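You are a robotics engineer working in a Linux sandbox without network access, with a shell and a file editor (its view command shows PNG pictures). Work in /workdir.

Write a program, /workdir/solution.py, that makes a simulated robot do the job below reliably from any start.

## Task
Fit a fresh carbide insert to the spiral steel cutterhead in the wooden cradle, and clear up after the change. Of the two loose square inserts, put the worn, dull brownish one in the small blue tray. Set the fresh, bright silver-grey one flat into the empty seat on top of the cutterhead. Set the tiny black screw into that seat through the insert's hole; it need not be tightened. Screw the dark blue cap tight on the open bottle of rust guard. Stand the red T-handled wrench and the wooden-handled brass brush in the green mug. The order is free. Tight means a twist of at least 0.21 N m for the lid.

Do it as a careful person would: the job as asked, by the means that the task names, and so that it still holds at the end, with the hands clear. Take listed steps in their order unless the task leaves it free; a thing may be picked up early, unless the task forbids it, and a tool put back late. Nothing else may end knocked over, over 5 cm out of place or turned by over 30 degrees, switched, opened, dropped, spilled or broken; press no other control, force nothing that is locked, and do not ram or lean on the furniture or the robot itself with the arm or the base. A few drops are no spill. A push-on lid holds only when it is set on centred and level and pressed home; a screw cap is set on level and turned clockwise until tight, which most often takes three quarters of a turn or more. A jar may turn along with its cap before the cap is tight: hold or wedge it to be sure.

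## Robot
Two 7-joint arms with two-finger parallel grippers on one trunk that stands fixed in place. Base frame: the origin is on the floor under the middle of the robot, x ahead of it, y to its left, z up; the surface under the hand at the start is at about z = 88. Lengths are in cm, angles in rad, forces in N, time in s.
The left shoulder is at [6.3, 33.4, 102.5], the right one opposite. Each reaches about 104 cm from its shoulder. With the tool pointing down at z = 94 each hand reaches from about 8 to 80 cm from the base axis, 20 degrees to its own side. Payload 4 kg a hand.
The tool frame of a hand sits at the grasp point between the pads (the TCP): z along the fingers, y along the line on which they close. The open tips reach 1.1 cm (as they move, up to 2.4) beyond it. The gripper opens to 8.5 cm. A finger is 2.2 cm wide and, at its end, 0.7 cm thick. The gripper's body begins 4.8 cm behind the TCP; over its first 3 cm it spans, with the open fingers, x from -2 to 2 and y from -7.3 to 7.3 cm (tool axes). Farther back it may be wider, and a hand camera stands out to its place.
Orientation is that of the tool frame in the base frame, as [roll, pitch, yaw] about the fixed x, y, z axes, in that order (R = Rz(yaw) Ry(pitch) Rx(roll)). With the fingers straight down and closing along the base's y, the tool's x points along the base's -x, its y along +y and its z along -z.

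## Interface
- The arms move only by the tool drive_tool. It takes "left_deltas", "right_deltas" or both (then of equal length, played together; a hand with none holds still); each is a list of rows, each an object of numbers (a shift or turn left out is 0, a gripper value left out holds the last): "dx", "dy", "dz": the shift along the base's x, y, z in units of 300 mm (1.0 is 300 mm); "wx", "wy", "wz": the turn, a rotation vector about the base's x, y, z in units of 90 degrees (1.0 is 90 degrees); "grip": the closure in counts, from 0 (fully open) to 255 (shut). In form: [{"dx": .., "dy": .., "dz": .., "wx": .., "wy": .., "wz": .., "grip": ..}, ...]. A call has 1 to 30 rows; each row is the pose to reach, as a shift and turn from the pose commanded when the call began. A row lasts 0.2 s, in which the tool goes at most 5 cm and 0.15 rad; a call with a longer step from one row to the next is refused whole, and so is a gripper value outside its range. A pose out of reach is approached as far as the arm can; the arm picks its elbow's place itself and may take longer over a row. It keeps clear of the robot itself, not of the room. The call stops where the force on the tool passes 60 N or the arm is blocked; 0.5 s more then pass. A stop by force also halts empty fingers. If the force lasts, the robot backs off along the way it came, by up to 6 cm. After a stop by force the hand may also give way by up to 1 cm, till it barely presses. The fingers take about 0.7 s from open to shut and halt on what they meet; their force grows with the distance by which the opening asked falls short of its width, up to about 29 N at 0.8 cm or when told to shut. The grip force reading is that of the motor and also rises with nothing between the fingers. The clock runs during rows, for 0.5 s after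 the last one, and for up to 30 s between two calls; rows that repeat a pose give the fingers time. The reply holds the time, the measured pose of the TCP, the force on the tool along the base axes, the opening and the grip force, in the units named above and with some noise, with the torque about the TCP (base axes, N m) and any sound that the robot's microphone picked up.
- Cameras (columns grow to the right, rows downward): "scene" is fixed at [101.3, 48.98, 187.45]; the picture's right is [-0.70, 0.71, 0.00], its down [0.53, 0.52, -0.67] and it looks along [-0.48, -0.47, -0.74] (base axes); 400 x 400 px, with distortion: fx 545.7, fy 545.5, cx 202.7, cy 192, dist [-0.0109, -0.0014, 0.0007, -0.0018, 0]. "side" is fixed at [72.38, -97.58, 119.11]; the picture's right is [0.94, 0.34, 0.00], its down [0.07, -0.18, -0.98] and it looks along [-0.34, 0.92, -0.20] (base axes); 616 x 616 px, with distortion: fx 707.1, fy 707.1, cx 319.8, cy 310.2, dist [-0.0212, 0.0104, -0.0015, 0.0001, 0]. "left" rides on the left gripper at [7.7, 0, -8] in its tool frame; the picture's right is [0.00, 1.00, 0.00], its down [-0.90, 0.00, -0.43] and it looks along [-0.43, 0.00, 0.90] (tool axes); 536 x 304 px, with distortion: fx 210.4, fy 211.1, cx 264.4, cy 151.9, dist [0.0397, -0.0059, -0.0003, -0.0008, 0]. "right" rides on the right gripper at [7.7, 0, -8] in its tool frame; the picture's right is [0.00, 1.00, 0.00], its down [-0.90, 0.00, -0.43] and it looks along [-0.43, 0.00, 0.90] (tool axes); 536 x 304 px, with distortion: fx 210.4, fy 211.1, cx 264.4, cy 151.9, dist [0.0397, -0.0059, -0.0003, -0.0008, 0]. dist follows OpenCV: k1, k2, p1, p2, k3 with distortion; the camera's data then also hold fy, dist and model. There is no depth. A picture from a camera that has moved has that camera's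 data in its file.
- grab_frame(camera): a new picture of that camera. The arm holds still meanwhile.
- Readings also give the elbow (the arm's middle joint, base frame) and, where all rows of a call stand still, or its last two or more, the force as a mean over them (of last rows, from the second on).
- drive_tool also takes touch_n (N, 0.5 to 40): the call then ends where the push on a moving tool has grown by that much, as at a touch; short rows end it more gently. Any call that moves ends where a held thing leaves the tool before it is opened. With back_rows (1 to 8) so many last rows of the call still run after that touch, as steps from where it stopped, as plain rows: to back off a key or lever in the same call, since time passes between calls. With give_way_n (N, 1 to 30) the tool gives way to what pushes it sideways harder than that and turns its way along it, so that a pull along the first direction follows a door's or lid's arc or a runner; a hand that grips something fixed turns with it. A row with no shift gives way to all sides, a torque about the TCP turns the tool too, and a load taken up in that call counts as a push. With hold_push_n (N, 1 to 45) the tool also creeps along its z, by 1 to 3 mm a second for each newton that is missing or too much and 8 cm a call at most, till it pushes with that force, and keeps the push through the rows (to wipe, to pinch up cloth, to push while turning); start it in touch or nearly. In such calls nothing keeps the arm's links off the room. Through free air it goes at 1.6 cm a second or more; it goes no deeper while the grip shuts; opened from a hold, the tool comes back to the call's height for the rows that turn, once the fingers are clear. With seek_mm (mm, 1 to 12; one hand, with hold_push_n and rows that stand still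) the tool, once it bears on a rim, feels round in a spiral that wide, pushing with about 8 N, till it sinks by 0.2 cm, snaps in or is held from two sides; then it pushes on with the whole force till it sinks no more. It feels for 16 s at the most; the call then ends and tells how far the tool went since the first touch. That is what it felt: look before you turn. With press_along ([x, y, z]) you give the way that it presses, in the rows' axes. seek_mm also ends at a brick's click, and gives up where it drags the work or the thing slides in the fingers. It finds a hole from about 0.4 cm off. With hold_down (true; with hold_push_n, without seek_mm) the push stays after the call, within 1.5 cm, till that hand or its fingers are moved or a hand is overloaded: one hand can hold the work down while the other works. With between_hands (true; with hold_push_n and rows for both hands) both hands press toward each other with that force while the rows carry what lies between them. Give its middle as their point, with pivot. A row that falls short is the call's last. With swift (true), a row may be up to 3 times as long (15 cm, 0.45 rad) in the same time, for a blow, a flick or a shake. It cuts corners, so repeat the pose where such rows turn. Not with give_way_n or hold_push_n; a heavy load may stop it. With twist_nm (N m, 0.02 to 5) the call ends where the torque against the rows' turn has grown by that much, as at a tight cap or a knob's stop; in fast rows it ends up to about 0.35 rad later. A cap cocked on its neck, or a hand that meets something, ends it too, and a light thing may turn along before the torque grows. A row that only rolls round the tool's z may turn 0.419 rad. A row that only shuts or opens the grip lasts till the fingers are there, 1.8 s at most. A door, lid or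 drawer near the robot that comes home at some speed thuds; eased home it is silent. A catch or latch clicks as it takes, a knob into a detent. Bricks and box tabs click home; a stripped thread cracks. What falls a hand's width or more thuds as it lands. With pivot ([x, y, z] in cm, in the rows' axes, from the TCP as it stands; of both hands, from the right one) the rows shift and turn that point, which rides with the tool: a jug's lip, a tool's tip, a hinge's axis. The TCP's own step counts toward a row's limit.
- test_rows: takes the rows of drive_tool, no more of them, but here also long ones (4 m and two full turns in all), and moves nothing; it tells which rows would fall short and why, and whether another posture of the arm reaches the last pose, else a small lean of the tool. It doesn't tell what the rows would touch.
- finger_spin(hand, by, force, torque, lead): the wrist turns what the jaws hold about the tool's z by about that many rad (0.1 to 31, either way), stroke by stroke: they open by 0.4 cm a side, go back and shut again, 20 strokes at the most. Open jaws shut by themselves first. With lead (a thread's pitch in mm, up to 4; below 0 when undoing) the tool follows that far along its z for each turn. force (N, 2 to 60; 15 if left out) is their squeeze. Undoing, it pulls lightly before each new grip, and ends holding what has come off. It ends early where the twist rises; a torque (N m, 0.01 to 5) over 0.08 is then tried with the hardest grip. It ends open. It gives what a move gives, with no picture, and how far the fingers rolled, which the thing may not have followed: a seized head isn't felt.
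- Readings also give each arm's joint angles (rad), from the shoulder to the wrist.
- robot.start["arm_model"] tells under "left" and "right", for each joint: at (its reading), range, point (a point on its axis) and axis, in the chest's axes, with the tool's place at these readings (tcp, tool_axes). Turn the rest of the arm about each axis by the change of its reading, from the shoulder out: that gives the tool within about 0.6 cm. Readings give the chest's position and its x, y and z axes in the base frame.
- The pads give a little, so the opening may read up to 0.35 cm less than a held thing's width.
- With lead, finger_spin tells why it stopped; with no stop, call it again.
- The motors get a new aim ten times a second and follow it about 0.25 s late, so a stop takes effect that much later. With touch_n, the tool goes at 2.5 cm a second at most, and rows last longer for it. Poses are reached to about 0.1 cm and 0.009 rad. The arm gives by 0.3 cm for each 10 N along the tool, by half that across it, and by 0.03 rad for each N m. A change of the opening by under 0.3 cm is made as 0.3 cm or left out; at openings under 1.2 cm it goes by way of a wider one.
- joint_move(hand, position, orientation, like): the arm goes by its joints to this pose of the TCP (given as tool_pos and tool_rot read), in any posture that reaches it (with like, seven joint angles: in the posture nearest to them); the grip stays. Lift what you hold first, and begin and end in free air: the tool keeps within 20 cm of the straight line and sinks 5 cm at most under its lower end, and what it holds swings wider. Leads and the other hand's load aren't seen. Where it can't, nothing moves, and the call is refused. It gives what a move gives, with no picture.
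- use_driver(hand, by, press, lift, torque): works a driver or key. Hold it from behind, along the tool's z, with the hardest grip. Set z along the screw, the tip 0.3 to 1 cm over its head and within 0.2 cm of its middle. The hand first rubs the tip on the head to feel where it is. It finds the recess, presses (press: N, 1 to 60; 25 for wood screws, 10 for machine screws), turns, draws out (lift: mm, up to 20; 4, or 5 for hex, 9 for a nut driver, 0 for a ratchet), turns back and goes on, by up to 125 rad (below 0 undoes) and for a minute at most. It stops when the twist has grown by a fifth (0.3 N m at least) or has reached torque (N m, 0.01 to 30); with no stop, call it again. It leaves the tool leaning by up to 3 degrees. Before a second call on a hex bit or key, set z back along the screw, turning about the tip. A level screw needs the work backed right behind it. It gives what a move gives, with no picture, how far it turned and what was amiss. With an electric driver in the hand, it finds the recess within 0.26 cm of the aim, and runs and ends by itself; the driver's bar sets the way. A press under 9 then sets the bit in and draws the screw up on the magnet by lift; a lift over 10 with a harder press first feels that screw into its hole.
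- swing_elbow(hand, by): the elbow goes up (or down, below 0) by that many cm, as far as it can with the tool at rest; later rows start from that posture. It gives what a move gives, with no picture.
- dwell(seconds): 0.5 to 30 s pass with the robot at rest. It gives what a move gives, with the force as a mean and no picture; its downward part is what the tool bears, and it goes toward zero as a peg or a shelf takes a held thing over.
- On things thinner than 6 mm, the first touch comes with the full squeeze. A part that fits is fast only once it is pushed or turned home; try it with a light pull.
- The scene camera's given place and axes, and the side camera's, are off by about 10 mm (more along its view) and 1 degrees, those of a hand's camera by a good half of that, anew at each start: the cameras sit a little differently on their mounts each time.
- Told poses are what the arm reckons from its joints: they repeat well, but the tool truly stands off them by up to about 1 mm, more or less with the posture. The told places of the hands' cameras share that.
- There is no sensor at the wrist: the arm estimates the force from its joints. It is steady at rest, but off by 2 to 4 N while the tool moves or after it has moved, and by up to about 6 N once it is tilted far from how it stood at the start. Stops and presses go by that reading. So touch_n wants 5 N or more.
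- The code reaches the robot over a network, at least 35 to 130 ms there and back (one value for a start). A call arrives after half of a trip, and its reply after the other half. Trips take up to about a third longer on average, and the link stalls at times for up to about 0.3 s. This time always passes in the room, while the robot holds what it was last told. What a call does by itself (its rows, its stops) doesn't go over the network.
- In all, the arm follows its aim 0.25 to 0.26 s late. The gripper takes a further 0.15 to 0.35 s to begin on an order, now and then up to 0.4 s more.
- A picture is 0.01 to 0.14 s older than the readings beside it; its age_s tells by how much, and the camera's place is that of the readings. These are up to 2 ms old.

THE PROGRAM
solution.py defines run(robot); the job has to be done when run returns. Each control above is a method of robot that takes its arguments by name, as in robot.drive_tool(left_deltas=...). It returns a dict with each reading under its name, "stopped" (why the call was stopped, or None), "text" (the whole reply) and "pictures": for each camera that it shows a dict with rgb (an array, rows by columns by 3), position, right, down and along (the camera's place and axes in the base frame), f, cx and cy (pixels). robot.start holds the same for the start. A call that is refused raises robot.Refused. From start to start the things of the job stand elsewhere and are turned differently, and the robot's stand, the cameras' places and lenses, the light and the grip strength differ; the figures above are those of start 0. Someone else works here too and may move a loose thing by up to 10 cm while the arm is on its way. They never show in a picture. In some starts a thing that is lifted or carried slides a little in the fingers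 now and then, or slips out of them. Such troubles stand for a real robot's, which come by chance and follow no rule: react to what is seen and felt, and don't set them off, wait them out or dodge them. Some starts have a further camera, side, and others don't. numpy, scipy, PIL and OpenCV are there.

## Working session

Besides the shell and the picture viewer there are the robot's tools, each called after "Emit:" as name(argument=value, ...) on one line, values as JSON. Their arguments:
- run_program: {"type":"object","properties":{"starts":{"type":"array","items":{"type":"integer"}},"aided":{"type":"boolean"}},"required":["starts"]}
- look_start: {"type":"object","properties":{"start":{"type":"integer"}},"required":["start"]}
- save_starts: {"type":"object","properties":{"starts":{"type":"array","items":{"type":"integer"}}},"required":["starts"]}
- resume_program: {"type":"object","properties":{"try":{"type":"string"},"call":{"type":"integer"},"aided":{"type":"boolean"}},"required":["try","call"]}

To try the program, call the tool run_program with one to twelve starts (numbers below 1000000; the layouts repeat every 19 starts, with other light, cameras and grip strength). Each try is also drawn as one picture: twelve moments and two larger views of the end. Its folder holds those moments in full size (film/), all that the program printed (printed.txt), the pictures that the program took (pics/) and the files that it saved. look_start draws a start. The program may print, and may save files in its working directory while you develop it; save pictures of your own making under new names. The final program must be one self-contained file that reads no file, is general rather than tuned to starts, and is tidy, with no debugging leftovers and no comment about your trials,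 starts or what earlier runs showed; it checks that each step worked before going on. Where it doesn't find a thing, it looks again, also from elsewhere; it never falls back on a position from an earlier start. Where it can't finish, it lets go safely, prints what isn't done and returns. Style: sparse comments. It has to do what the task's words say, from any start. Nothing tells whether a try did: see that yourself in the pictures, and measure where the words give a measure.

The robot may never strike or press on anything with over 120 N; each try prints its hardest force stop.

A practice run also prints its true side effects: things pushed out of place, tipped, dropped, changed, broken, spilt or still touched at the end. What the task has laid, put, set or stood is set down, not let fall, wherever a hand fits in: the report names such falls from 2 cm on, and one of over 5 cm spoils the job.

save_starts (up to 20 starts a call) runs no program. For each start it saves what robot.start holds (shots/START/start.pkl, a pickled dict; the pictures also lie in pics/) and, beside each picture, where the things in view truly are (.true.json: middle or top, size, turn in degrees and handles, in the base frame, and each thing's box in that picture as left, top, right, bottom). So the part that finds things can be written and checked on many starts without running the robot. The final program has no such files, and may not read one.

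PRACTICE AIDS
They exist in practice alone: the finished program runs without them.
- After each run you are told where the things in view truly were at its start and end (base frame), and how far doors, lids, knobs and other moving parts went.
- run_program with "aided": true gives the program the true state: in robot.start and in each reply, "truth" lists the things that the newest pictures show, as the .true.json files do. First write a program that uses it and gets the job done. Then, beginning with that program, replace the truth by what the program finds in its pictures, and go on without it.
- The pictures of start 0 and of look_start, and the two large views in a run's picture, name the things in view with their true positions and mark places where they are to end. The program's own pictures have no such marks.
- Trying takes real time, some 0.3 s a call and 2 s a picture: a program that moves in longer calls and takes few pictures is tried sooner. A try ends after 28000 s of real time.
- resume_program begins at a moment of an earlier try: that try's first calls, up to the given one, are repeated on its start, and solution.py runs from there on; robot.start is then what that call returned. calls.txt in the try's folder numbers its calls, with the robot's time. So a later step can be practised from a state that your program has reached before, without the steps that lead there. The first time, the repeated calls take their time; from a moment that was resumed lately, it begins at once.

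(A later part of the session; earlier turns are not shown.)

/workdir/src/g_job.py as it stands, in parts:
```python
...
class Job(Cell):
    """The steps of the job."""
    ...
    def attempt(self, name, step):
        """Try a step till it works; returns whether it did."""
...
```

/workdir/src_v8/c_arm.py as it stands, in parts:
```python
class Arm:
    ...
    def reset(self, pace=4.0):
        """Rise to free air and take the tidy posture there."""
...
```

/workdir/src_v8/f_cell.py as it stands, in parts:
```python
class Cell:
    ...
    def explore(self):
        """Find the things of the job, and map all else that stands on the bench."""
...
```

View /workdir/view/a.png

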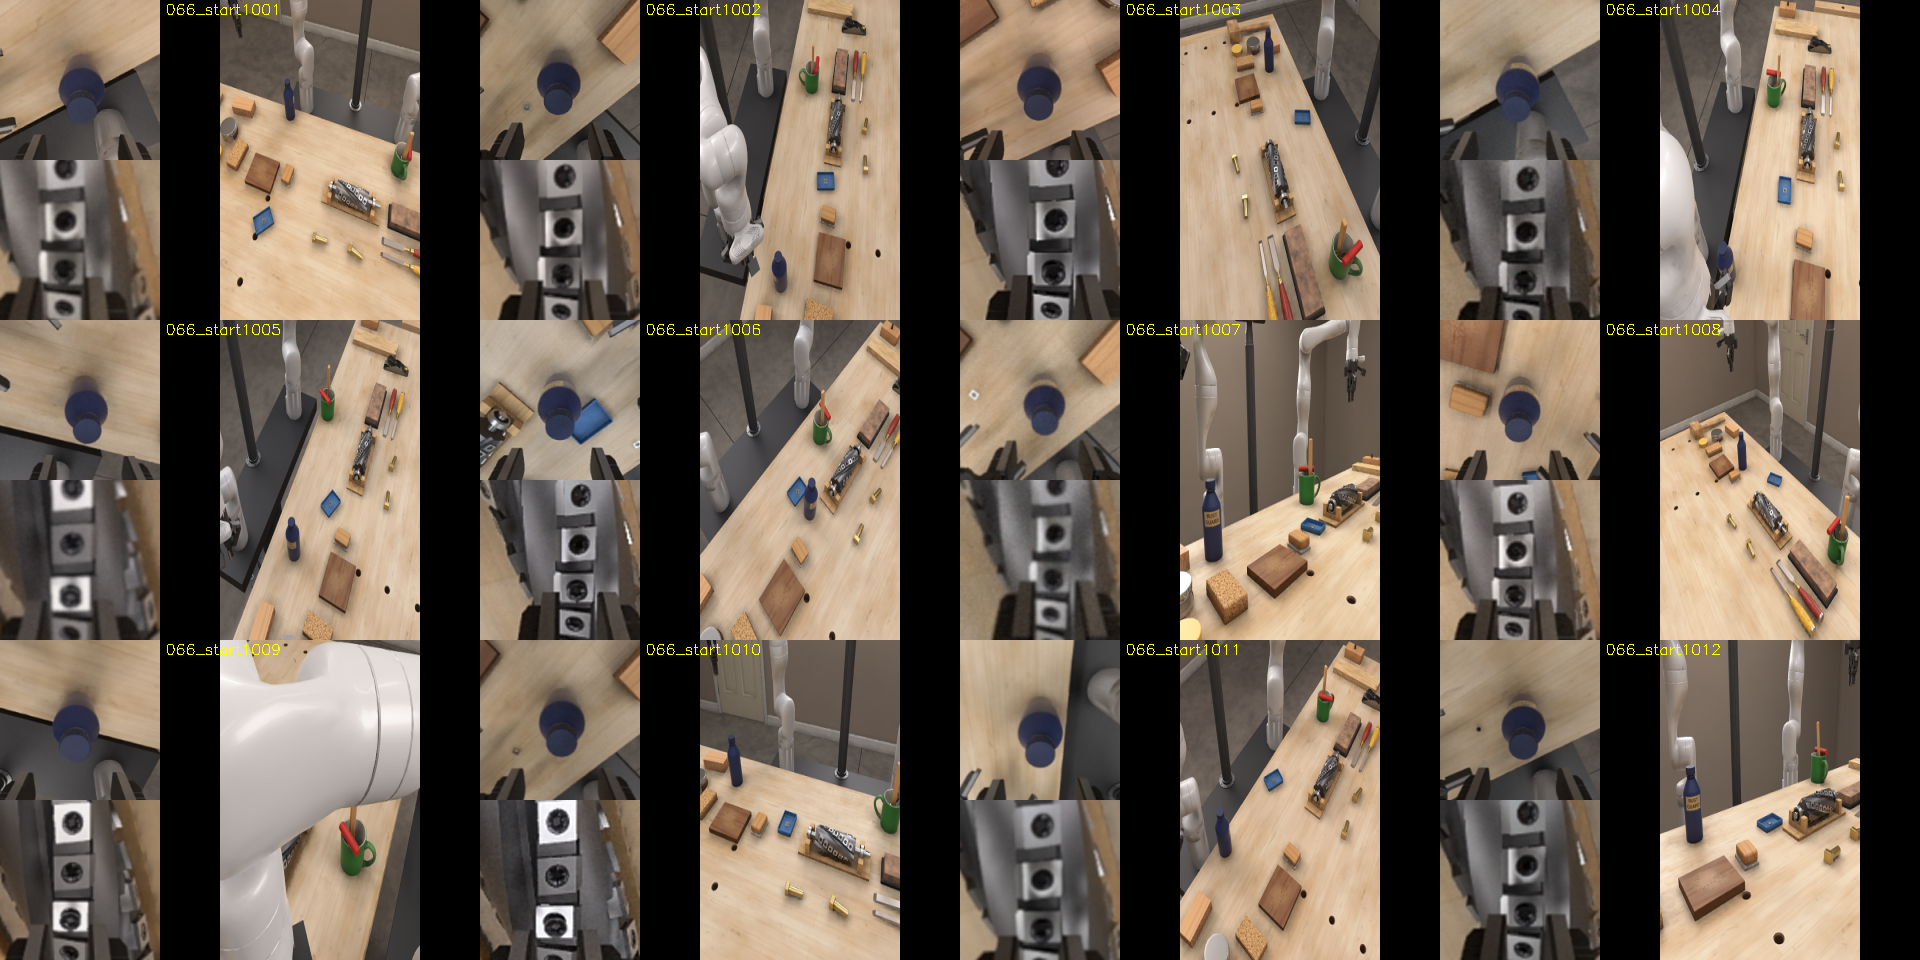

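Emit:
run_program(starts=[1013,1014,1015,1016,1017,1018,1019,52020,73121,304222,615323,926424])

```text
start 1013: the program ran to its end; ended at 512 s after 232 calls; force stops 0; side effects: none; picture: runs/067_start1013/film.png
truly, at the start (base frame, cm): worn carbide insert middle [39.3, -25.0, 88.1], turned -77.0 degrees; insert tray middle [37.5, -1.6, 88.8], turned -176.0 degrees; carbide insert middle [38.4, -9.9, 88.1], turned 54.0 degrees; top insert seat top [52.9, 12.0, 95.2], turned -108.0 degrees; insert screw middle [44.9, 1.2, 88.4], turned -106.0 degrees; rust guard bottle middle [43.2, -18.6, 96.1], turned 169.0 degrees; star wrench middle [68.8, -8.9, 88.9], turned -93.0 degrees; mug top [31.4, 28.2, 88.7], turned -21.0 degrees; brass brush middle [61.1, 11.9, 88.9], turned -87.0 degrees; polishing block middle [53.4, -21.0, 89.6], turned -5.0 degrees; lid middle [30.0, -20.0, 88.8], turned -90.0 degrees; helical cutterhead middle [52.9, 13.0, 92.3], turned -90.0 degrees; walnut panel middle [55.9, -34.0, 88.9], turned -90.0 degrees; mug middle [33.1, 27.5, 92.7], turned -21.0 degrees; cutterhead cradle middle [52.9, 12.0, 90.3], turned -90.0 degrees; sanding block middle [53.4, -50.0, 89.5], turned -5.0 degrees
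truly, at the end (base frame, cm): worn carbide insert middle [37.4, -1.6, 88.5], turned 5.0 degrees; insert tray middle [37.5, -1.6, 88.8], turned -176.0 degrees; carbide insert middle [53.0, 12.0, 95.4], turned 72.0 degrees; top insert seat top [52.9, 12.0, 95.2], turned -108.0 degrees; insert screw middle [52.9, 12.0, 95.5], turned -25.0 degrees; rust guard bottle middle [43.3, -18.7, 96.1], turned 169.0 degrees; star wrench middle [30.6, 28.1, 94.3], turned -165.0 degrees; mug top [31.4, 28.2, 88.7], turned -21.0 degrees; brass brush middle [31.8, 28.5, 98.6], turned 14.0 degrees; beech blank middle [32.4, -58.0, 90.0], turned -85.0 degrees; wax tin lid middle [45.4, -60.0, 91.6], turned -90.0 degrees; wax tin middle [45.4, -60.0, 89.9], turned -90.0 degrees; sanding block middle [53.4, -50.0, 89.5], turned -5.0 degrees; pine board middle [41.5, 79.0, 89.4], turned -90.0 degrees; mug middle [33.1, 27.5, 92.7], turned -21.0 degrees; wooden mallet middle [44.4, -76.0, 91.0], turned 2.0 degrees
all done

start 1014: the program ran to its end; ended at 532 s after 239 calls; force stops 0; side effects: none; picture: runs/067_start1014/film.png
truly, at the start (base frame, cm): worn carbide insert middle [41.1, -16.0, 88.1], turned 37.0 degrees; insert tray middle [67.3, -18.7, 88.8], turned -171.0 degrees; carbide insert middle [31.8, -25.5, 88.1], turned 105.0 degrees; top insert seat top [52.9, 12.0, 95.2], turned -108.0 degrees; insert screw middle [27.4, 20.0, 88.4], turned -58.0 degrees; rust guard bottle middle [49.2, -7.0, 96.1], turned -75.0 degrees; star wrench middle [63.9, -9.0, 88.9], turned -90.0 degrees; mug top [26.9, 10.0, 88.7], turned -43.0 degrees; brass brush middle [61.1, 11.9, 88.9], turned -87.0 degrees; mug middle [28.2, 8.8, 92.7], turned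 -43.0 degrees; lid middle [30.0, -20.0, 88.8], turned -90.0 degrees; helical cutterhead middle [52.9, 13.0, 92.3], turned -90.0 degrees; polishing block middle [53.4, -21.0, 89.6], turned -5.0 degrees; cutterhead cradle middle [52.9, 12.0, 90.3], turned -90.0 degrees; walnut panel middle [55.9, -34.0, 88.9], turned -90.0 degrees; waterstone middle [52.4, 41.0, 89.8], turned -90.0 degrees
truly, at the end (base frame, cm): worn carbide insert middle [67.3, -18.7, 88.5], turned -81.0 degrees; insert tray middle [67.4, -18.7, 88.8], turned -171.0 degrees; carbide insert middle [53.0, 12.0, 95.4], turned 163.0 degrees; top insert seat top [52.9, 12.0, 95.2], turned -108.0 degrees; insert screw middle [52.9, 12.0, 95.5], turned 78.0 degrees; rust guard bottle middle [49.3, -7.0, 96.1], turned -76.0 degrees; star wrench middle [27.4, 9.5, 94.3], turned -46.0 degrees; mug top [26.9, 10.0, 88.7], turned -43.0 degrees; brass brush middle [25.2, 11.6, 98.7], turned -14.0 degrees; beech blank middle [32.4, -58.0, 90.0], turned -85.0 degrees; wax tin lid middle [45.4, -60.0, 91.6], turned -90.0 degrees; wax tin middle [45.4, -60.0, 89.9], turned -90.0 degrees; sanding block middle [53.4, -50.0, 89.5], turned -5.0 degrees; wooden mallet middle [44.4, -76.0, 91.0], turned 2.0 degrees; beeswax puck middle [56.4, -62.0, 89.1], turned -90.0 degrees; waterstone middle [52.4, 41.0, 89.8], turned -90.0 degrees
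all done

start 1015: the program ran to its end; ended at 531 s after 241 calls; force stops 0; side effects: insert tray was pushed out of place; picture: runs/067_start1015/film.png
truly, at the start (base frame, cm): worn carbide insert middle [26.6, -34.0, 88.1], turned 68.0 degrees; insert tray middle [67.3, -27.3, 88.8], turned -40.0 degrees; carbide insert middle [40.8, -31.0, 88.1], turned 167.0 degrees; top insert seat top [47.9, 7.0, 95.2], turned -108.0 degrees; insert screw middle [37.0, -9.1, 88.4], turned 65.0 degrees; rust guard bottle middle [28.9, -11.7, 96.1], turned -124.0 degrees; star wrench middle [77.7, -3.2, 88.9], turned -69.0 degrees; mug top [25.3, 2.0, 88.7], turned 80.0 degrees; brass brush middle [56.1, 6.9, 88.9], turned -87.0 degrees; helical cutterhead middle [47.9, 8.0, 92.3], turned -90.0 degrees; mug middle [25.6, 3.8, 92.7], turned 80.0 degrees; walnut panel middle [50.9, -39.0, 88.9], turned -90.0 degrees; cutterhead cradle middle [47.9, 7.0, 90.3], turned -90.0 degrees; polishing block middle [48.4, -26.0, 89.6], turned -5.0 degrees; lid middle [25.0, -25.0, 88.8], turned -90.0 degrees; sanding block middle [48.4, -55.0, 89.5], turned -5.0 degrees
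truly, at the end (base frame, cm): worn carbide insert middle [66.1, -33.0, 88.5], turned -107.0 degrees; insert tray middle [66.0, -33.0, 88.8], turned -17.0 degrees; carbide insert middle [48.0, 6.9, 95.4], turned 166.0 degrees; top insert seat top [47.9, 7.0, 95.2], turned -108.0 degrees; insert screw middle [47.9, 7.0, 95.5], turned -93.0 degrees; rust guard bottle middle [28.8, -11.8, 96.1], turned -124.0 degrees; star wrench middle [24.9, 1.2, 94.3], turned -122.0 degrees; brass brush middle [26.5, 2.9, 98.7], turned -44.0 degrees; beech blank middle [27.4, -63.0, 90.0], turned -85.0 degrees; wax tin lid middle [40.4, -65.0, 91.6], turned -90.0 degrees; wax tin middle [40.4, -65.0, 89.9], turned -90.0 degrees; pine board middle [36.5, 74.0, 89.4], turned -90.0 degrees; sanding block middle [48.4, -55.0, 89.5], turned -5.0 degrees; low-angle block plane middle [53.4, 63.5, 90.6], turned -86.0 degrees; beeswax puck middle [51.4, -67.0, 89.1], turned -90.0 degrees; wooden mallet middle [39.4, -81.0, 91.0], turned 2.0 degrees
all done

start 1016: the program ran to its end; ended at 2602 s after 1344 calls; force stops 0; side effects: none; picture: runs/067_start1016/film.png
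truly, at the start (base frame, cm): worn carbide insert middle [25.4, -27.8, 88.1], turned 76.0 degrees; insert tray middle [43.6, -7.6, 88.8], turned 96.0 degrees; carbide insert middle [51.4, -9.6, 88.1], turned -1.0 degrees; top insert seat top [52.9, 7.0, 95.2], turned -108.0 degrees; insert screw middle [36.2, -16.3, 88.4], turned -99.0 degrees; rust guard bottle middle [26.1, -34.7, 96.1], turned 32.0 degrees; star wrench middle [70.7, -24.1, 88.9], turned 44.0 degrees; mug top [39.3, 27.3, 88.7], turned 123.0 degrees; brass brush middle [61.1, 6.9, 88.9], turned -87.0 degrees; helical cutterhead middle [52.9, 8.0, 92.3], turned -90.0 degrees; cutterhead cradle middle [52.9, 7.0, 90.3], turned -90.0 degrees; lid middle [30.0, -25.0, 88.8], turned -90.0 degrees; mug middle [38.3, 28.8, 92.7], turned 123.0 degrees; bench dog middle [68.4, 11.9, 89.1], turned -10.0 degrees; bench dog middle [69.2, -4.1, 89.1], turned 5.0 degrees; polishing block middle [53.4, -26.0, 89.6], turned -5.0 degrees
truly, at the end (base frame, cm): worn carbide insert middle [30.0, -20.6, 88.1], turned 82.0 degrees; insert tray middle [43.6, -7.6, 88.8], turned 96.0 degrees; carbide insert middle [51.4, -9.6, 88.1], turned -1.0 degrees; top insert seat top [52.9, 7.0, 95.2], turned -108.0 degrees; insert screw middle [36.2, -16.3, 88.4], turned -99.0 degrees; rust guard bottle middle [24.7, -35.3, 96.1], turned 37.0 degrees; star wrench middle [70.7, -24.2, 88.9], turned 46.0 degrees; mug top [39.3, 27.3, 88.7], turned 123.0 degrees; brass brush middle [61.1, 6.9, 88.9], turned -87.0 degrees; lid middle [24.7, -35.3, 103.9], turned 6.0 degrees; beech blank middle [32.4, -63.0, 90.0], turned -85.0 degrees; wax tin lid middle [45.4, -65.0, 91.6], turned -90.0 degrees; wax tin middle [45.4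, -65.0, 89.9], turned -90.0 degrees; sanding block middle [53.4, -55.0, 89.5], turned -5.0 degrees; mug middle [38.3, 28.8, 92.7], turned 123.0 degrees; waterstone middle [52.4, 36.0, 89.8], turned -90.0 degrees
the worn slipped out
the worn slipped out
the worn slipped out
the worn slipped out
the worn slipped out
the worn slipped out
the worn slipped out
no way to get at the worn
the fresh is nowhere to be seen
the seat is nowhere to be seen
the seat is nowhere to be seen
the seat is nowhere to be seen
the seat is nowhere to be seen
the seat is nowhere to be seen
the seat is nowhere to be seen
the seat is nowhere to be seen
the mug is nowhere to be seen
the mug is nowhere to be seen
the mug is nowhere to be seen
the mug is nowhere to be seen
the mug is nowhere to be seen
the mug is nowhere to be seen
the mug is nowhere to be seen
the mug is nowhere to be seen
the brush is nowhere to be seen
the brush is nowhere to be seen
not done: worn, fresh, screw, wrench, brush

start 1017: the program ran to its end; ended at 567 s after 243 calls; force stops 0; side effects: none; picture: runs/067_start1017/film.png
truly, at the start (base frame, cm): worn carbide insert middle [21.6, 8.5, 88.1], turned 54.0 degrees; insert tray middle [36.6, -14.5, 88.8], turned -20.0 degrees; carbide insert middle [25.7, 6.1, 88.1], turned 17.0 degrees; top insert seat top [47.9, 12.0, 95.2], turned -108.0 degrees; insert screw middle [27.6, 14.7, 88.4], turned 175.0 degrees; rust guard bottle middle [25.1, -8.3, 96.1], turned -158.0 degrees; star wrench middle [60.0, -13.4, 88.9], turned 13.0 degrees; mug top [25.4, 41.4, 88.7], turned -8.0 degrees; brass brush middle [56.1, 11.9, 88.9], turned -87.0 degrees; lid middle [25.0, -20.0, 88.8], turned -90.0 degrees; polishing block middle [48.4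, -21.0, 89.6], turned -5.0 degrees; helical cutterhead middle [47.9, 13.0, 92.3], turned -90.0 degrees; cutterhead cradle middle [47.9, 12.0, 90.3], turned -90.0 degrees; walnut panel middle [50.9, -34.0, 88.9], turned -90.0 degrees; bench dog middle [64.2, 0.9, 89.1], turned 5.0 degrees; mug middle [27.2, 41.2, 92.7], turned -8.0 degrees
truly, at the end (base frame, cm): worn carbide insert middle [36.6, -14.5, 88.5], turned -20.0 degrees; insert tray middle [36.6, -14.5, 88.8], turned -20.0 degrees; carbide insert middle [48.0, 12.0, 95.4], turned -108.0 degrees; top insert seat top [47.9, 12.0, 95.2], turned -108.0 degrees; insert screw middle [47.9, 12.0, 95.5], turned -168.0 degrees; rust guard bottle middle [25.1, -8.3, 96.1], turned -158.0 degrees; star wrench middle [24.9, 41.6, 94.5], turned 155.0 degrees; mug top [25.4, 41.4, 88.7], turned -8.0 degrees; brass brush middle [26.8, 42.4, 98.6], turned -95.0 degrees; wax tin lid middle [40.4, -60.0, 91.6], turned -90.0 degrees; beech blank middle [27.4, -58.0, 90.0], turned -85.0 degrees; mug middle [27.2, 41.2, 92.7], turned -8.0 degrees; wax tin middle [40.4, -60.0, 89.9], turned -90.0 degrees; sanding block middle [48.4, -50.0, 89.5], turned -5.0 degrees; beeswax puck middle [51.4, -62.0, 89.1], turned -90.0 degrees; pine board middle [36.4, 79.0, 89.4], turned -90.0 degrees
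the brush slipped out
all done

start 1018: the program ran to its end; ended at 478 s after 216 calls; force stops 0; side effects: none; picture: runs/067_start1018/film.png
truly, at the start (base frame, cm): worn carbide insert middle [39.8, -5.7, 88.1], turned -79.0 degrees; insert tray middle [59.5, -6.9, 88.8], turned 148.0 degrees; carbide insert middle [41.0, -9.5, 88.1], turned 176.0 degrees; top insert seat top [47.9, 17.0, 95.2], turned -108.0 degrees; insert screw middle [48.4, -4.0, 88.4], turned 1.0 degrees; rust guard bottle middle [27.4, -37.8, 96.1], turned -112.0 degrees; star wrench middle [76.7, -12.3, 88.9], turned -73.0 degrees; mug top [32.2, 33.7, 88.7], turned -110.0 degrees; brass brush middle [56.1, 16.9, 88.9], turned -87.0 degrees; helical cutterhead middle [47.9, 18.0, 92.3], turned -90.0 degrees; polishing block middle [48.4, -16.0, 89.6], turned -5.0 degrees; walnut panel middle [50.9, -29.0, 88.9], turned -90.0 degrees; cutterhead cradle middle [47.9, 17.0, 90.3], turned -90.0 degrees; lid middle [25.0, -15.0, 88.8], turned -90.0 degrees; mug middle [31.6, 32.0, 92.7], turned -110.0 degrees; sanding block middle [48.4, -45.0, 89.5], turned -5.0 degrees
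truly, at the end (base frame, cm): worn carbide insert middle [59.5, -6.9, 88.5], turned -32.0 degrees; insert tray middle [59.5, -6.9, 88.8], turned 148.0 degrees; carbide insert middle [47.9, 17.0, 95.4], turned 162.0 degrees; top insert seat top [47.9, 17.0, 95.2], turned -108.0 degrees; insert screw middle [47.9, 17.0, 95.5], turned -31.0 degrees; rust guard bottle middle [27.4, -37.8, 96.1], turned -112.0 degrees; star wrench middle [31.6, 33.4, 94.3], turned -166.0 degrees; mug top [32.2, 33.7, 88.7], turned -110.0 degrees; brass brush middle [33.0, 33.8, 98.7], turned 29.0 degrees; lid middle [27.4, -37.8, 103.9], turned 91.0 degrees; wax tin lid middle [40.4, -55.0, 91.6], turned -90.0 degrees; beech blank middle [27.4, -53.0, 90.0], turned -85.0 degrees; wax tin middle [40.4, -55.0, 89.9], turned -90.0 degrees; wooden mallet middle [39.4, -71.0, 91.0], turned 2.0 degrees; waterstone middle [47.4, 46.0, 89.8], turned -90.0 degrees; mug middle [31.6, 32.0, 92.7], turned -110.0 degrees
all done

start 1019: the program ran to its end; ended at 459 s after 206 calls; force stops 0; side effects: none; picture: runs/067_start1019/film.png
truly, at the start (base frame, cm): worn carbide insert middle [26.7, -10.4, 88.1], turned 45.0 degrees; insert tray middle [43.4, -29.2, 88.8], turned -123.0 degrees; carbide insert middle [50.5, -8.4, 88.1], turned 64.0 degrees; top insert seat top [52.9, 12.0, 95.2], turned -108.0 degrees; insert screw middle [42.9, -14.9, 88.4], turned 164.0 degrees; rust guard bottle middle [41.9, -41.7, 96.1], turned 177.0 degrees; star wrench middle [78.1, -21.3, 88.9], turned -91.0 degrees; mug top [30.1, 26.3, 88.7], turned 41.0 degrees; brass brush middle [61.1, 11.9, 88.9], turned -87.0 degrees; lid middle [30.0, -20.0, 88.8], turned -90.0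 degrees; polishing block middle [53.4, -21.0, 89.6], turned -5.0 degrees; helical cutterhead middle [52.9, 13.0, 92.3], turned -90.0 degrees; walnut panel middle [55.9, -34.0, 88.9], turned -90.0 degrees; cutterhead cradle middle [52.9, 12.0, 90.3], turned -90.0 degrees; mug middle [31.4, 27.5, 92.7], turned 41.0 degrees; sanding block middle [53.4, -50.0, 89.5], turned -5.0 degrees
truly, at the end (base frame, cm): worn carbide insert middle [43.4, -29.1, 88.5], turned 57.0 degrees; insert tray middle [43.4, -29.2, 88.8], turned -123.0 degrees; carbide insert middle [52.9, 12.0, 95.4], turned 72.0 degrees; top insert seat top [52.9, 12.0, 95.2], turned -108.0 degrees; insert screw middle [52.9, 12.0, 95.5], turned 175.0 degrees; rust guard bottle middle [41.9, -41.7, 96.1], turned 178.0 degrees; star wrench middle [29.3, 26.1, 94.3], turned -150.0 degrees; mug top [30.1, 26.3, 88.7], turned 41.0 degrees; brass brush middle [31.4, 26.8, 98.7], turned 149.0 degrees; lid middle [41.9, -41.7, 103.8], turned 0.0 degrees; beech blank middle [32.4, -58.0, 90.0], turned -85.0 degrees; wax tin lid middle [45.4, -60.0, 91.6], turned -90.0 degrees; wax tin middle [45.4, -60.0, 89.9], turned -90.0 degrees; pine board middle [41.4, 79.0, 89.4], turned -90.0 degrees; sanding block middle [53.4, -50.0, 89.5], turned -5.0 degrees; wooden mallet middle [44.4, -76.0, 91.0], turned 2.0 degrees
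all done

start 52020: the program ran to its end; ended at 576 s after 282 calls; force stops 0; side effects: none; picture: runs/067_start52020/film.png
truly, at the start (base frame, cm): worn carbide insert middle [39.5, 3.2, 88.1], turned 137.0 degrees; insert tray middle [48.6, -11.0, 88.8], turned 66.0 degrees; carbide insert middle [52.3, -31.6, 88.1], turned -131.0 degrees; top insert seat top [57.9, 12.0, 95.2], turned -108.0 degrees; insert screw middle [29.6, 13.8, 88.4], turned -162.0 degrees; rust guard bottle middle [39.6, -33.2, 96.1], turned -13.0 degrees; star wrench middle [78.6, -17.7, 88.9], turned 146.0 degrees; mug top [32.1, 26.1, 88.7], turned 99.0 degrees; brass brush middle [66.1, 11.9, 88.9], turned -87.0 degrees; lid middle [35.0, -20.0, 88.8], turned -90.0 degrees; mug middle [31.8, 27.9, 92.7], turned 99.0 degrees; helical cutterhead middle [57.9, 13.0, 92.3], turned -90.0 degrees; cutterhead cradle middle [57.9, 12.0, 90.3], turned -90.0 degrees; polishing block middle [58.4, -21.0, 89.6], turned -5.0 degrees; walnut panel middle [60.9, -34.0, 88.9], turned -90.0 degrees; waterstone middle [57.4, 41.0, 89.8], turned -90.0 degrees
truly, at the end (base frame, cm): worn carbide insert middle [48.6, -11.2, 88.5], turned 156.0 degrees; insert tray middle [48.6, -11.0, 88.8], turned 66.0 degrees; carbide insert middle [57.9, 12.0, 95.4], turned -18.0 degrees; top insert seat top [57.9, 12.0, 95.2], turned -108.0 degrees; insert screw middle [57.9, 12.0, 95.5], turned -80.0 degrees; rust guard bottle middle [39.6, -33.3, 96.1], turned -13.0 degrees; star wrench middle [32.6, 25.6, 94.3], turned -46.0 degrees; mug top [32.1, 26.1, 88.7], turned 99.0 degrees; brass brush middle [31.6, 27.5, 98.7], turned 2.0 degrees; lid middle [39.6, -33.3,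 103.8], turned 147.0 degrees; beech blank middle [37.4, -58.0, 90.0], turned -85.0 degrees; wax tin lid middle [50.4, -60.0, 91.6], turned -90.0 degrees; wax tin middle [50.4, -60.0, 89.9], turned -90.0 degrees; pine board middle [46.5, 79.0, 89.4], turned -90.0 degrees; mug middle [31.8, 27.9, 92.7], turned 99.0 degrees; sanding block middle [58.4, -50.0, 89.5], turned -5.0 degrees
the worn slipped out
all done

start 73121: the program ran to its end; ended at 537 s after 252 calls; force stops 0; side effects: none; picture: runs/067_start73121/film.png
truly, at the start (base frame, cm): worn carbide insert middle [25.4, -27.8, 88.1], turned 76.0 degrees; insert tray middle [43.6, -7.6, 88.8], turned 96.0 degrees; carbide insert middle [51.4, -9.6, 88.1], turned -1.0 degrees; top insert seat top [52.9, 7.0, 95.2], turned -108.0 degrees; insert screw middle [36.2, -16.3, 88.4], turned -99.0 degrees; rust guard bottle middle [26.1, -34.7, 96.1], turned 32.0 degrees; star wrench middle [70.7, -24.0, 88.9], turned 44.0 degrees; mug top [39.3, 27.3, 88.7], turned 123.0 degrees; brass brush middle [61.1, 6.9, 88.9], turned -87.0 degrees; lid middle [30.0, -25.0, 88.8], turned -90.0 degrees; helical cutterhead middle [52.9, 8.0, 92.3], turned -90.0 degrees; polishing block middle [53.4, -26.0, 89.6], turned -5.0 degrees; cutterhead cradle middle [52.9, 7.0, 90.3], turned -90.0 degrees; mug middle [38.3, 28.8, 92.7], turned 123.0 degrees; walnut panel middle [55.9, -39.0, 88.9], turned -90.0 degrees; bench dog middle [68.4, 12.0, 89.1], turned -10.0 degrees
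truly, at the end (base frame, cm): worn carbide insert middle [43.6, -7.5, 88.5], turned 141.0 degrees; insert tray middle [43.6, -7.6, 88.8], turned 96.0 degrees; carbide insert middle [52.9, 6.9, 95.4], turned -18.0 degrees; top insert seat top [52.9, 7.0, 95.2], turned -108.0 degrees; rust guard bottle middle [26.1, -34.7, 96.1], turned 32.0 degrees; star wrench middle [39.4, 27.8, 94.3], turned 107.0 degrees; mug top [39.3, 27.3, 88.7], turned 123.0 degrees; brass brush middle [39.0, 25.7, 98.7], turned 7.0 degrees; lid middle [26.1, -34.7, 103.8], turned 1.0 degrees; beech blank middle [32.4, -63.0, 90.0], turned -85.0 degrees; wax tin lid middle [45.4, -65.0, 91.6], turned -90.0 degrees; wax tin middle [45.4, -65.0, 89.9], turned -90.0 degrees; pine board middle [41.4, 74.0, 89.4], turned -90.0 degrees; sanding block middle [53.4, -55.0, 89.5], turned -5.0 degrees; low-angle block plane middle [58.4, 63.6, 90.6], turned -86.0 degrees; mug middle [38.3, 28.8, 92.7], turned 123.0 degrees
all done

start 304222: the program ran to its end; ended at 521 s after 232 calls; force stops 0; side effects: none; picture: runs/067_start304222/film.png
truly, at the start (base frame, cm): worn carbide insert middle [31.6, -6.3, 88.1], turned 89.0 degrees; insert tray middle [71.2, -30.9, 88.8], turned -45.0 degrees; carbide insert middle [29.1, -11.7, 88.1], turned 82.0 degrees; top insert seat top [52.9, 7.0, 95.2], turned -108.0 degrees; insert screw middle [41.4, 11.0, 88.4], turned -79.0 degrees; rust guard bottle middle [27.0, -35.4, 96.1], turned -160.0 degrees; star wrench middle [83.0, -13.6, 88.9], turned 180.0 degrees; mug top [33.3, 28.5, 88.7], turned 17.0 degrees; brass brush middle [61.1, 6.9, 88.9], turned -87.0 degrees; helical cutterhead middle [52.9, 8.0, 92.3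], turned -90.0 degrees; mug middle [35.0, 29.0, 92.7], turned 17.0 degrees; lid middle [30.0, -25.0, 88.8], turned -90.0 degrees; cutterhead cradle middle [52.9, 7.0, 90.3], turned -90.0 degrees; polishing block middle [53.4, -26.0, 89.6], turned -5.0 degrees; walnut panel middle [55.9, -39.0, 88.9], turned -90.0 degrees; waterstone middle [52.4, 36.0, 89.8], turned -90.0 degrees
truly, at the end (base frame, cm): worn carbide insert middle [71.1, -30.9, 88.5], turned -45.0 degrees; insert tray middle [71.2, -30.9, 88.8], turned -45.0 degrees; carbide insert middle [53.0, 6.9, 95.4], turned 161.0 degrees; top insert seat top [52.9, 7.0, 95.2], turned -108.0 degrees; insert screw middle [52.9, 7.0, 95.5], turned 15.0 degrees; rust guard bottle middle [26.9, -35.4, 96.1], turned -161.0 degrees; star wrench middle [32.5, 28.6, 94.3], turned 178.0 degrees; mug top [33.3, 28.5, 88.7], turned 17.0 degrees; brass brush middle [34.8, 28.5, 98.7], turned -5.0 degrees; lid middle [26.9, -35.4, 103.8], turned -1.0 degrees; beech blank middle [32.4, -63.0, 90.0], turned -85.0 degrees; wax tin lid middle [45.4, -65.0, 91.6], turned -90.0 degrees; wax tin middle [45.4, -65.0, 89.9], turned -90.0 degrees; sanding block middle [53.4, -55.0, 89.5], turned -5.0 degrees; mug middle [35.0, 29.0, 92.7], turned 17.0 degrees; beeswax puck middle [56.4, -67.0, 89.1], turned -90.0 degrees
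all done

start 615323: the program ran to its end; ended at 489 s after 221 calls; force stops 0; side effects: none; picture: runs/067_start615323/film.png
truly, at the start (base frame, cm): worn carbide insert middle [26.6, -34.0, 88.1], turned 68.0 degrees; insert tray middle [67.3, -27.3, 88.8], turned -40.0 degrees; carbide insert middle [40.8, -31.0, 88.1], turned 167.0 degrees; top insert seat top [47.9, 7.0, 95.2], turned -108.0 degrees; insert screw middle [37.0, -9.1, 88.4], turned 65.0 degrees; rust guard bottle middle [28.9, -11.7, 96.1], turned -124.0 degrees; star wrench middle [77.7, -3.2, 88.9], turned -69.0 degrees; mug top [25.3, 2.0, 88.7], turned 80.0 degrees; brass brush middle [56.1, 6.9, 88.9], turned -87.0 degrees; helical cutterhead middle [47.9, 8.0, 92.3], turned -90.0 degrees; cutterhead cradle middle [47.9, 7.0, 90.3], turned -90.0 degrees; mug middle [25.6, 3.8, 92.7], turned 80.0 degrees; polishing block middle [48.4, -26.0, 89.6], turned -5.0 degrees; lid middle [25.0, -25.0, 88.8], turned -90.0 degrees; bench dog middle [63.4, 11.9, 89.1], turned -10.0 degrees; bench dog middle [64.2, -4.1, 89.1], turned 5.0 degrees
truly, at the end (base frame, cm): worn carbide insert middle [67.3, -27.3, 88.5], turned 140.0 degrees; insert tray middle [67.3, -27.3, 88.8], turned -40.0 degrees; carbide insert middle [47.9, 6.9, 95.4], turned 162.0 degrees; top insert seat top [47.9, 7.0, 95.2], turned -108.0 degrees; insert screw middle [47.9, 7.0, 95.5], turned -94.0 degrees; rust guard bottle middle [28.9, -11.7, 96.1], turned -125.0 degrees; star wrench middle [24.8, 1.1, 94.5], turned -121.0 degrees; mug top [25.3, 2.0, 88.7], turned 80.0 degrees; brass brush middle [26.6, 3.1, 98.7], turned -38.0 degrees; beech blank middle [27.4, -63.0, 90.0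], turned -85.0 degrees; wax tin lid middle [40.4, -65.0, 91.6], turned -90.0 degrees; wax tin middle [40.4, -65.0, 89.9], turned -90.0 degrees; pine board middle [36.5, 74.0, 89.4], turned -90.0 degrees; sanding block middle [48.4, -55.0, 89.5], turned -5.0 degrees; low-angle block plane middle [53.4, 63.5, 90.6], turned -86.0 degrees; beeswax puck middle [51.4, -67.0, 89.1], turned -90.0 degrees
all done

start 926424: the program ran to its end; ended at 474 s after 216 calls; force stops 0; side effects: none; picture: runs/067_start926424/film.png
truly, at the start (base frame, cm): worn carbide insert middle [37.2, -33.9, 88.1], turned -165.0 degrees; insert tray middle [48.5, -15.0, 88.8], turned 0.0 degrees; carbide insert middle [46.1, -25.9, 88.1], turned 54.0 degrees; top insert seat top [52.9, 7.0, 95.2], turned -108.0 degrees; insert screw middle [44.0, 15.2, 88.4], turned 19.0 degrees; rust guard bottle middle [37.3, -47.3, 96.1], turned -96.0 degrees; star wrench middle [76.0, -16.7, 88.9], turned -111.0 degrees; mug top [34.3, 27.4, 88.7], turned -98.0 degrees; brass brush middle [61.1, 6.9, 88.9], turned -87.0 degrees; helical cutterhead middle [52.9, 8.0, 92.3], turned -90.0 degrees; lid middle [30.0, -25.0, 88.8], turned -90.0 degrees; mug middle [34.1, 25.6, 92.7], turned -98.0 degrees; cutterhead cradle middle [52.9, 7.0, 90.3], turned -90.0 degrees; polishing block middle [53.4, -26.0, 89.6], turned -5.0 degrees; walnut panel middle [55.9, -39.0, 88.9], turned -90.0 degrees; bench dog middle [68.4, 12.0, 89.1], turned -10.0 degrees
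truly, at the end (base frame, cm): worn carbide insert middle [48.6, -15.1, 88.5], turned 180.0 degrees; insert tray middle [48.5, -15.0, 88.8], turned 0.0 degrees; carbide insert middle [53.0, 7.0, 95.4], turned 162.0 degrees; top insert seat top [52.9, 7.0, 95.2], turned -108.0 degrees; insert screw middle [52.9, 7.0, 95.5], turned 91.0 degrees; rust guard bottle middle [37.2, -47.3, 96.1], turned -97.0 degrees; star wrench middle [33.6, 27.6, 94.3], turned -176.0 degrees; mug top [34.3, 27.4, 88.7], turned -98.0 degrees; brass brush middle [35.9, 27.6, 98.7], turned 25.0 degrees; lid middle [37.2, -47.3, 103.8], turned -91.0 degrees; beech blank middle [32.4, -63.0, 90.0], turned -85.0 degrees; wax tin lid middle [45.4, -65.0, 91.6], turned -90.0 degrees; wax tin middle [45.4, -65.0, 89.9], turned -90.0 degrees; sanding block middle [53.4, -55.0, 89.5], turned -5.0 degrees; mug middle [34.1, 25.6, 92.7], turned -98.0 degrees; beeswax puck middle [56.4, -67.0, 89.1], turned -90.0 degrees
all done
```

View /workdir/runs/067_start1015/film.png

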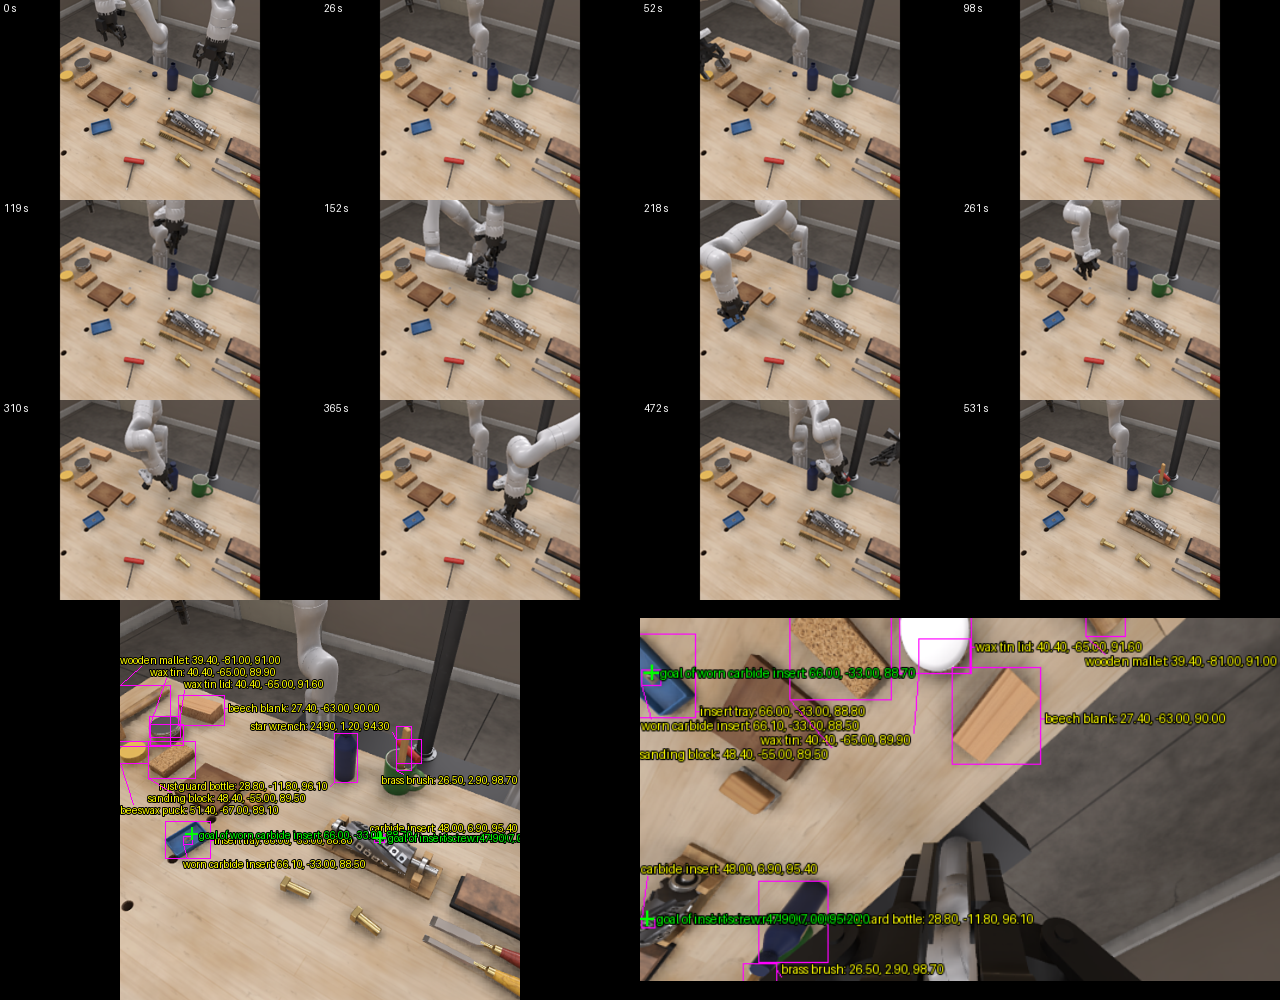

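```bash
cd /workdir && python3 - <<'EOF'
import cv2,glob,os,numpy as np
pics=sorted((p for p in glob.glob('runs/067_start1016/pics/*.png') if not os.path.basename(p).startswith('000')),key=lambda p:int(os.path.basename(p).split('_')[0]))
print(len(pics),[os.path.basename(p) for p in pics[:14]])
t=[cv2.imread(p) for p in pics[:12]]
cv2.imwrite('view/a.png',np.vstack([np.hstack(t[i:i+3]) for i in range(0,12,3)]))
EOF
cat tools/dev.py | head -60; tools/build.sh src/x_dev.py
```

```text
429 ['011_left.png', '013_left.png', '016_left.png', '019_left.png', '022_left.png', '024_left.png', '030_right.png', '032_right.png', '034_right.png', '038_right.png', '041_right.png', '043_right.png', '049_left.png', '051_left.png']
import sys,pickle,glob,os,time
import numpy as np,cv2
np.set_printoptions(precision=3,suppress=True,linewidth=220)
for f in sorted(glob.glob('/workdir/src/[a-w]_*.py')):
    exec(compile(open(f).read(),f,'exec'))
def mkview(d):
    v=View.__new__(View); v.__dict__.update(d)
    if isinstance(v.rgb,bytes): v.rgb=cv2.imdecode(np.frombuffer(v.rgb,np.uint8),1)
    return v
def load(run):
    out,truth=pickle.load(open(f'/workdir/runs/{run}/views.pkl','rb'))
    V=[mkview(d) for d in out]
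    for v in V:
        if getattr(v,'wood',0) is None:
            w=[u for u in V if u.side==v.side and u.wood is not None]
            if w: v.adopt(compose(invert(w[0].tool),(w[0].position,w[0].axes)),w[0].wood)
    return V,truth
def save(name,ims,cols=None,rgb=True):
    if not isinstance(ims,list): ims=[ims]
    ims=[np.dstack([i]*3) if i.ndim==2 else i for i in ims]
    ims=[np.clip(i,0,255).astype(np.uint8) for i in ims]
    cols=cols or len(ims)
    H=max(i.shape[0] for i in ims);W=max(i.shape[1] for i in ims)
    ims=[cv2.copyMakeBorder(i,0,H-i.shape[0],0,W-i.shape[1],0) for i in ims]
    while len(ims)%cols: ims.append(np.zeros_like(ims[0]))
    o=np.vstack([np.hstack(ims[i:i+cols]) for i in range(0,len(ims),cols)])
    cv2.imwrite(f'/workdir/view/{name}.png',o[:,:,::-1] if rgb else o)
def zoom(i,s): return cv2.resize(i,None,fx=s,fy=s,interpolation=cv2.INTER_CUBIC)
def label(i,t,y=12):
    i=np.ascontiguousarray(i); cv2.putText(i,str(t),(2,y),0,0.42,(255,255,0),1); return i
RUNS=['018_start0']+[f'019_start{i}' for i in range(1,7)]+[f'020_start{i}' for i in (5,6,7,8,9,17)]+[f'022_start{i}' for i in (10,11,12)]+[f'025_start{i}' for i in (13,14,15,16,18,23,24,29)]
from scipy.optimize import least_squares
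TN={'worn':'worn carbide insert','fresh':'carbide insert','screw':'insert screw','tray':'insert tray','seat':'top insert seat_top','cap':'lid','bottle':'rust guard bottle','mug':'mug','wrench':'star wrench','brush':'brass brush'}
_src=open('/workdir/src/y_truth.py').read(); exec(_src[:_src.index('def digest')])
def wood_of(V):
    px=np.vstack([v.shades()[:190:3,150:390:3].reshape(-1,3) for v in V])
    return np.median(px[px[:,0]>np.median(px[:,0])-0.15],0)
def loadc(run):
    M=pickle.load(open('/workdir/tools/mounts.pkl','rb')); V,T=load(run)
    W={s:wood_of([v for v in V[:12] if v.side==s]) for s in ('left','right')}
    last={}
    for v in V:
        v.adopt(M[run,v.side] if (run,v.side) in M else compose(invert(v.tool),(v.position,v.axes)),W[v.side])
        if not hasattr(v,'screens'): v.screens=hand_screens(v.opening,v.tool)
    return V,T
def crop(v,p,half=1.6,n=96,img=None):
    a=np.linspace(-half,half,n);X,Y=np.meshgrid(a,a,indexing='ij')
    uv=v.project(np.dstack([p[0]-X,p[1]-Y,0*X+p[2]])).astype(np.float32)
    return cv2.remap(v.rgb if img is None else img,uv[...,0],uv[...,1],cv2.INTER_CUBIC)
def inview(v,p,m=8):
    u=v.project(p); return m<u[0]<536-m and m<u[1]<304-m
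class FakeRobot:
    class Refused(Exception): pass
    def __init__(s,n):
        s.start=pickle.load(open(f'/workdir/shots/{n%19}/start.pkl','rb'))
def offline(run,index):
    V,T=load(run); job=Job(FakeRobot(int(run.split('start')[1])))
    for v in V:
        if v.wood is None: v.wood=V[13].wood
    for k,x in V[13].spots.items(): job.note(k,Spot(*x))
2007 solution.py
```

View /workdir/view/a.png

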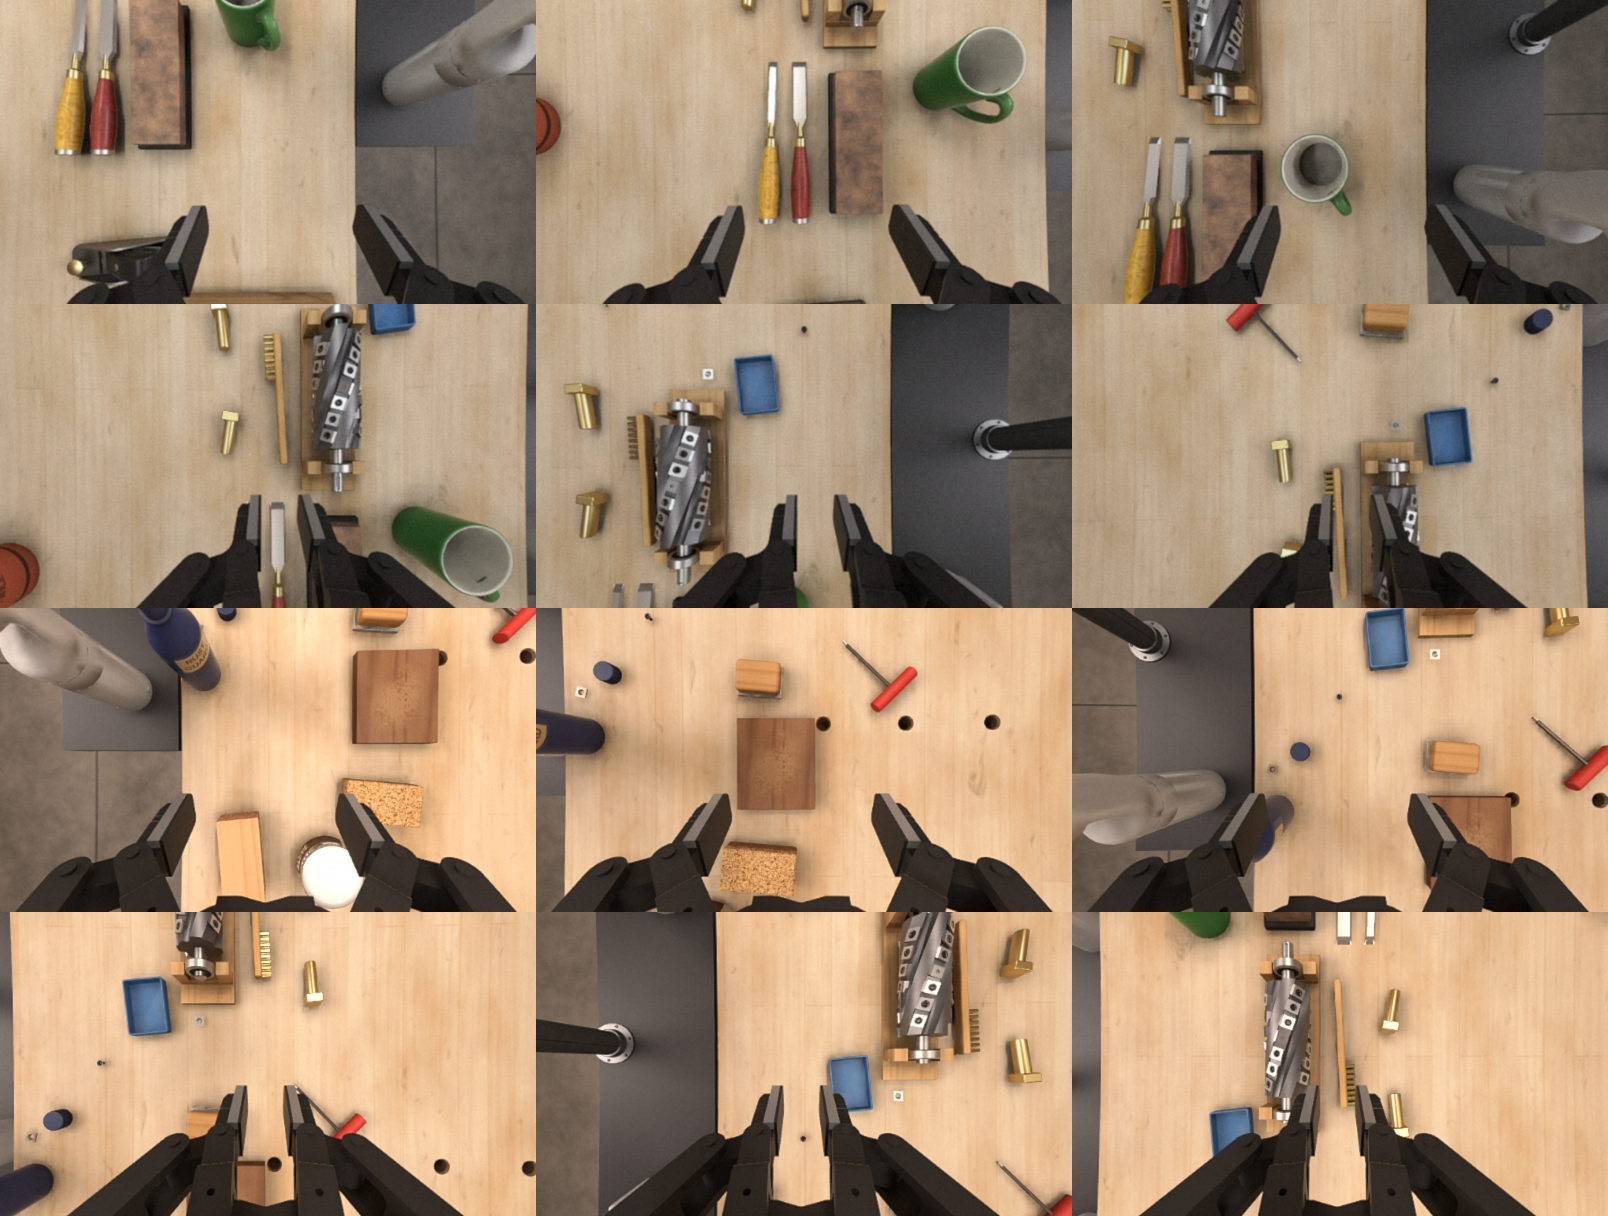

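```bash
cd /workdir && cat > src/z_exp6.py <<'EOF'
def work(self):
    for arm in self.arms: arm.reset()
    self.explore()
    if 'tray' in self.spots and self.spots['tray'].p[0]>60:
        self.attempt('cap',self.close_bottle); self.attempt('worn',self.discard_worn)
    return []
Job.work=work
EOF
tools/build.sh src/z_exp6.py src/x_dev.py
```

```text
2014 solution.py
```

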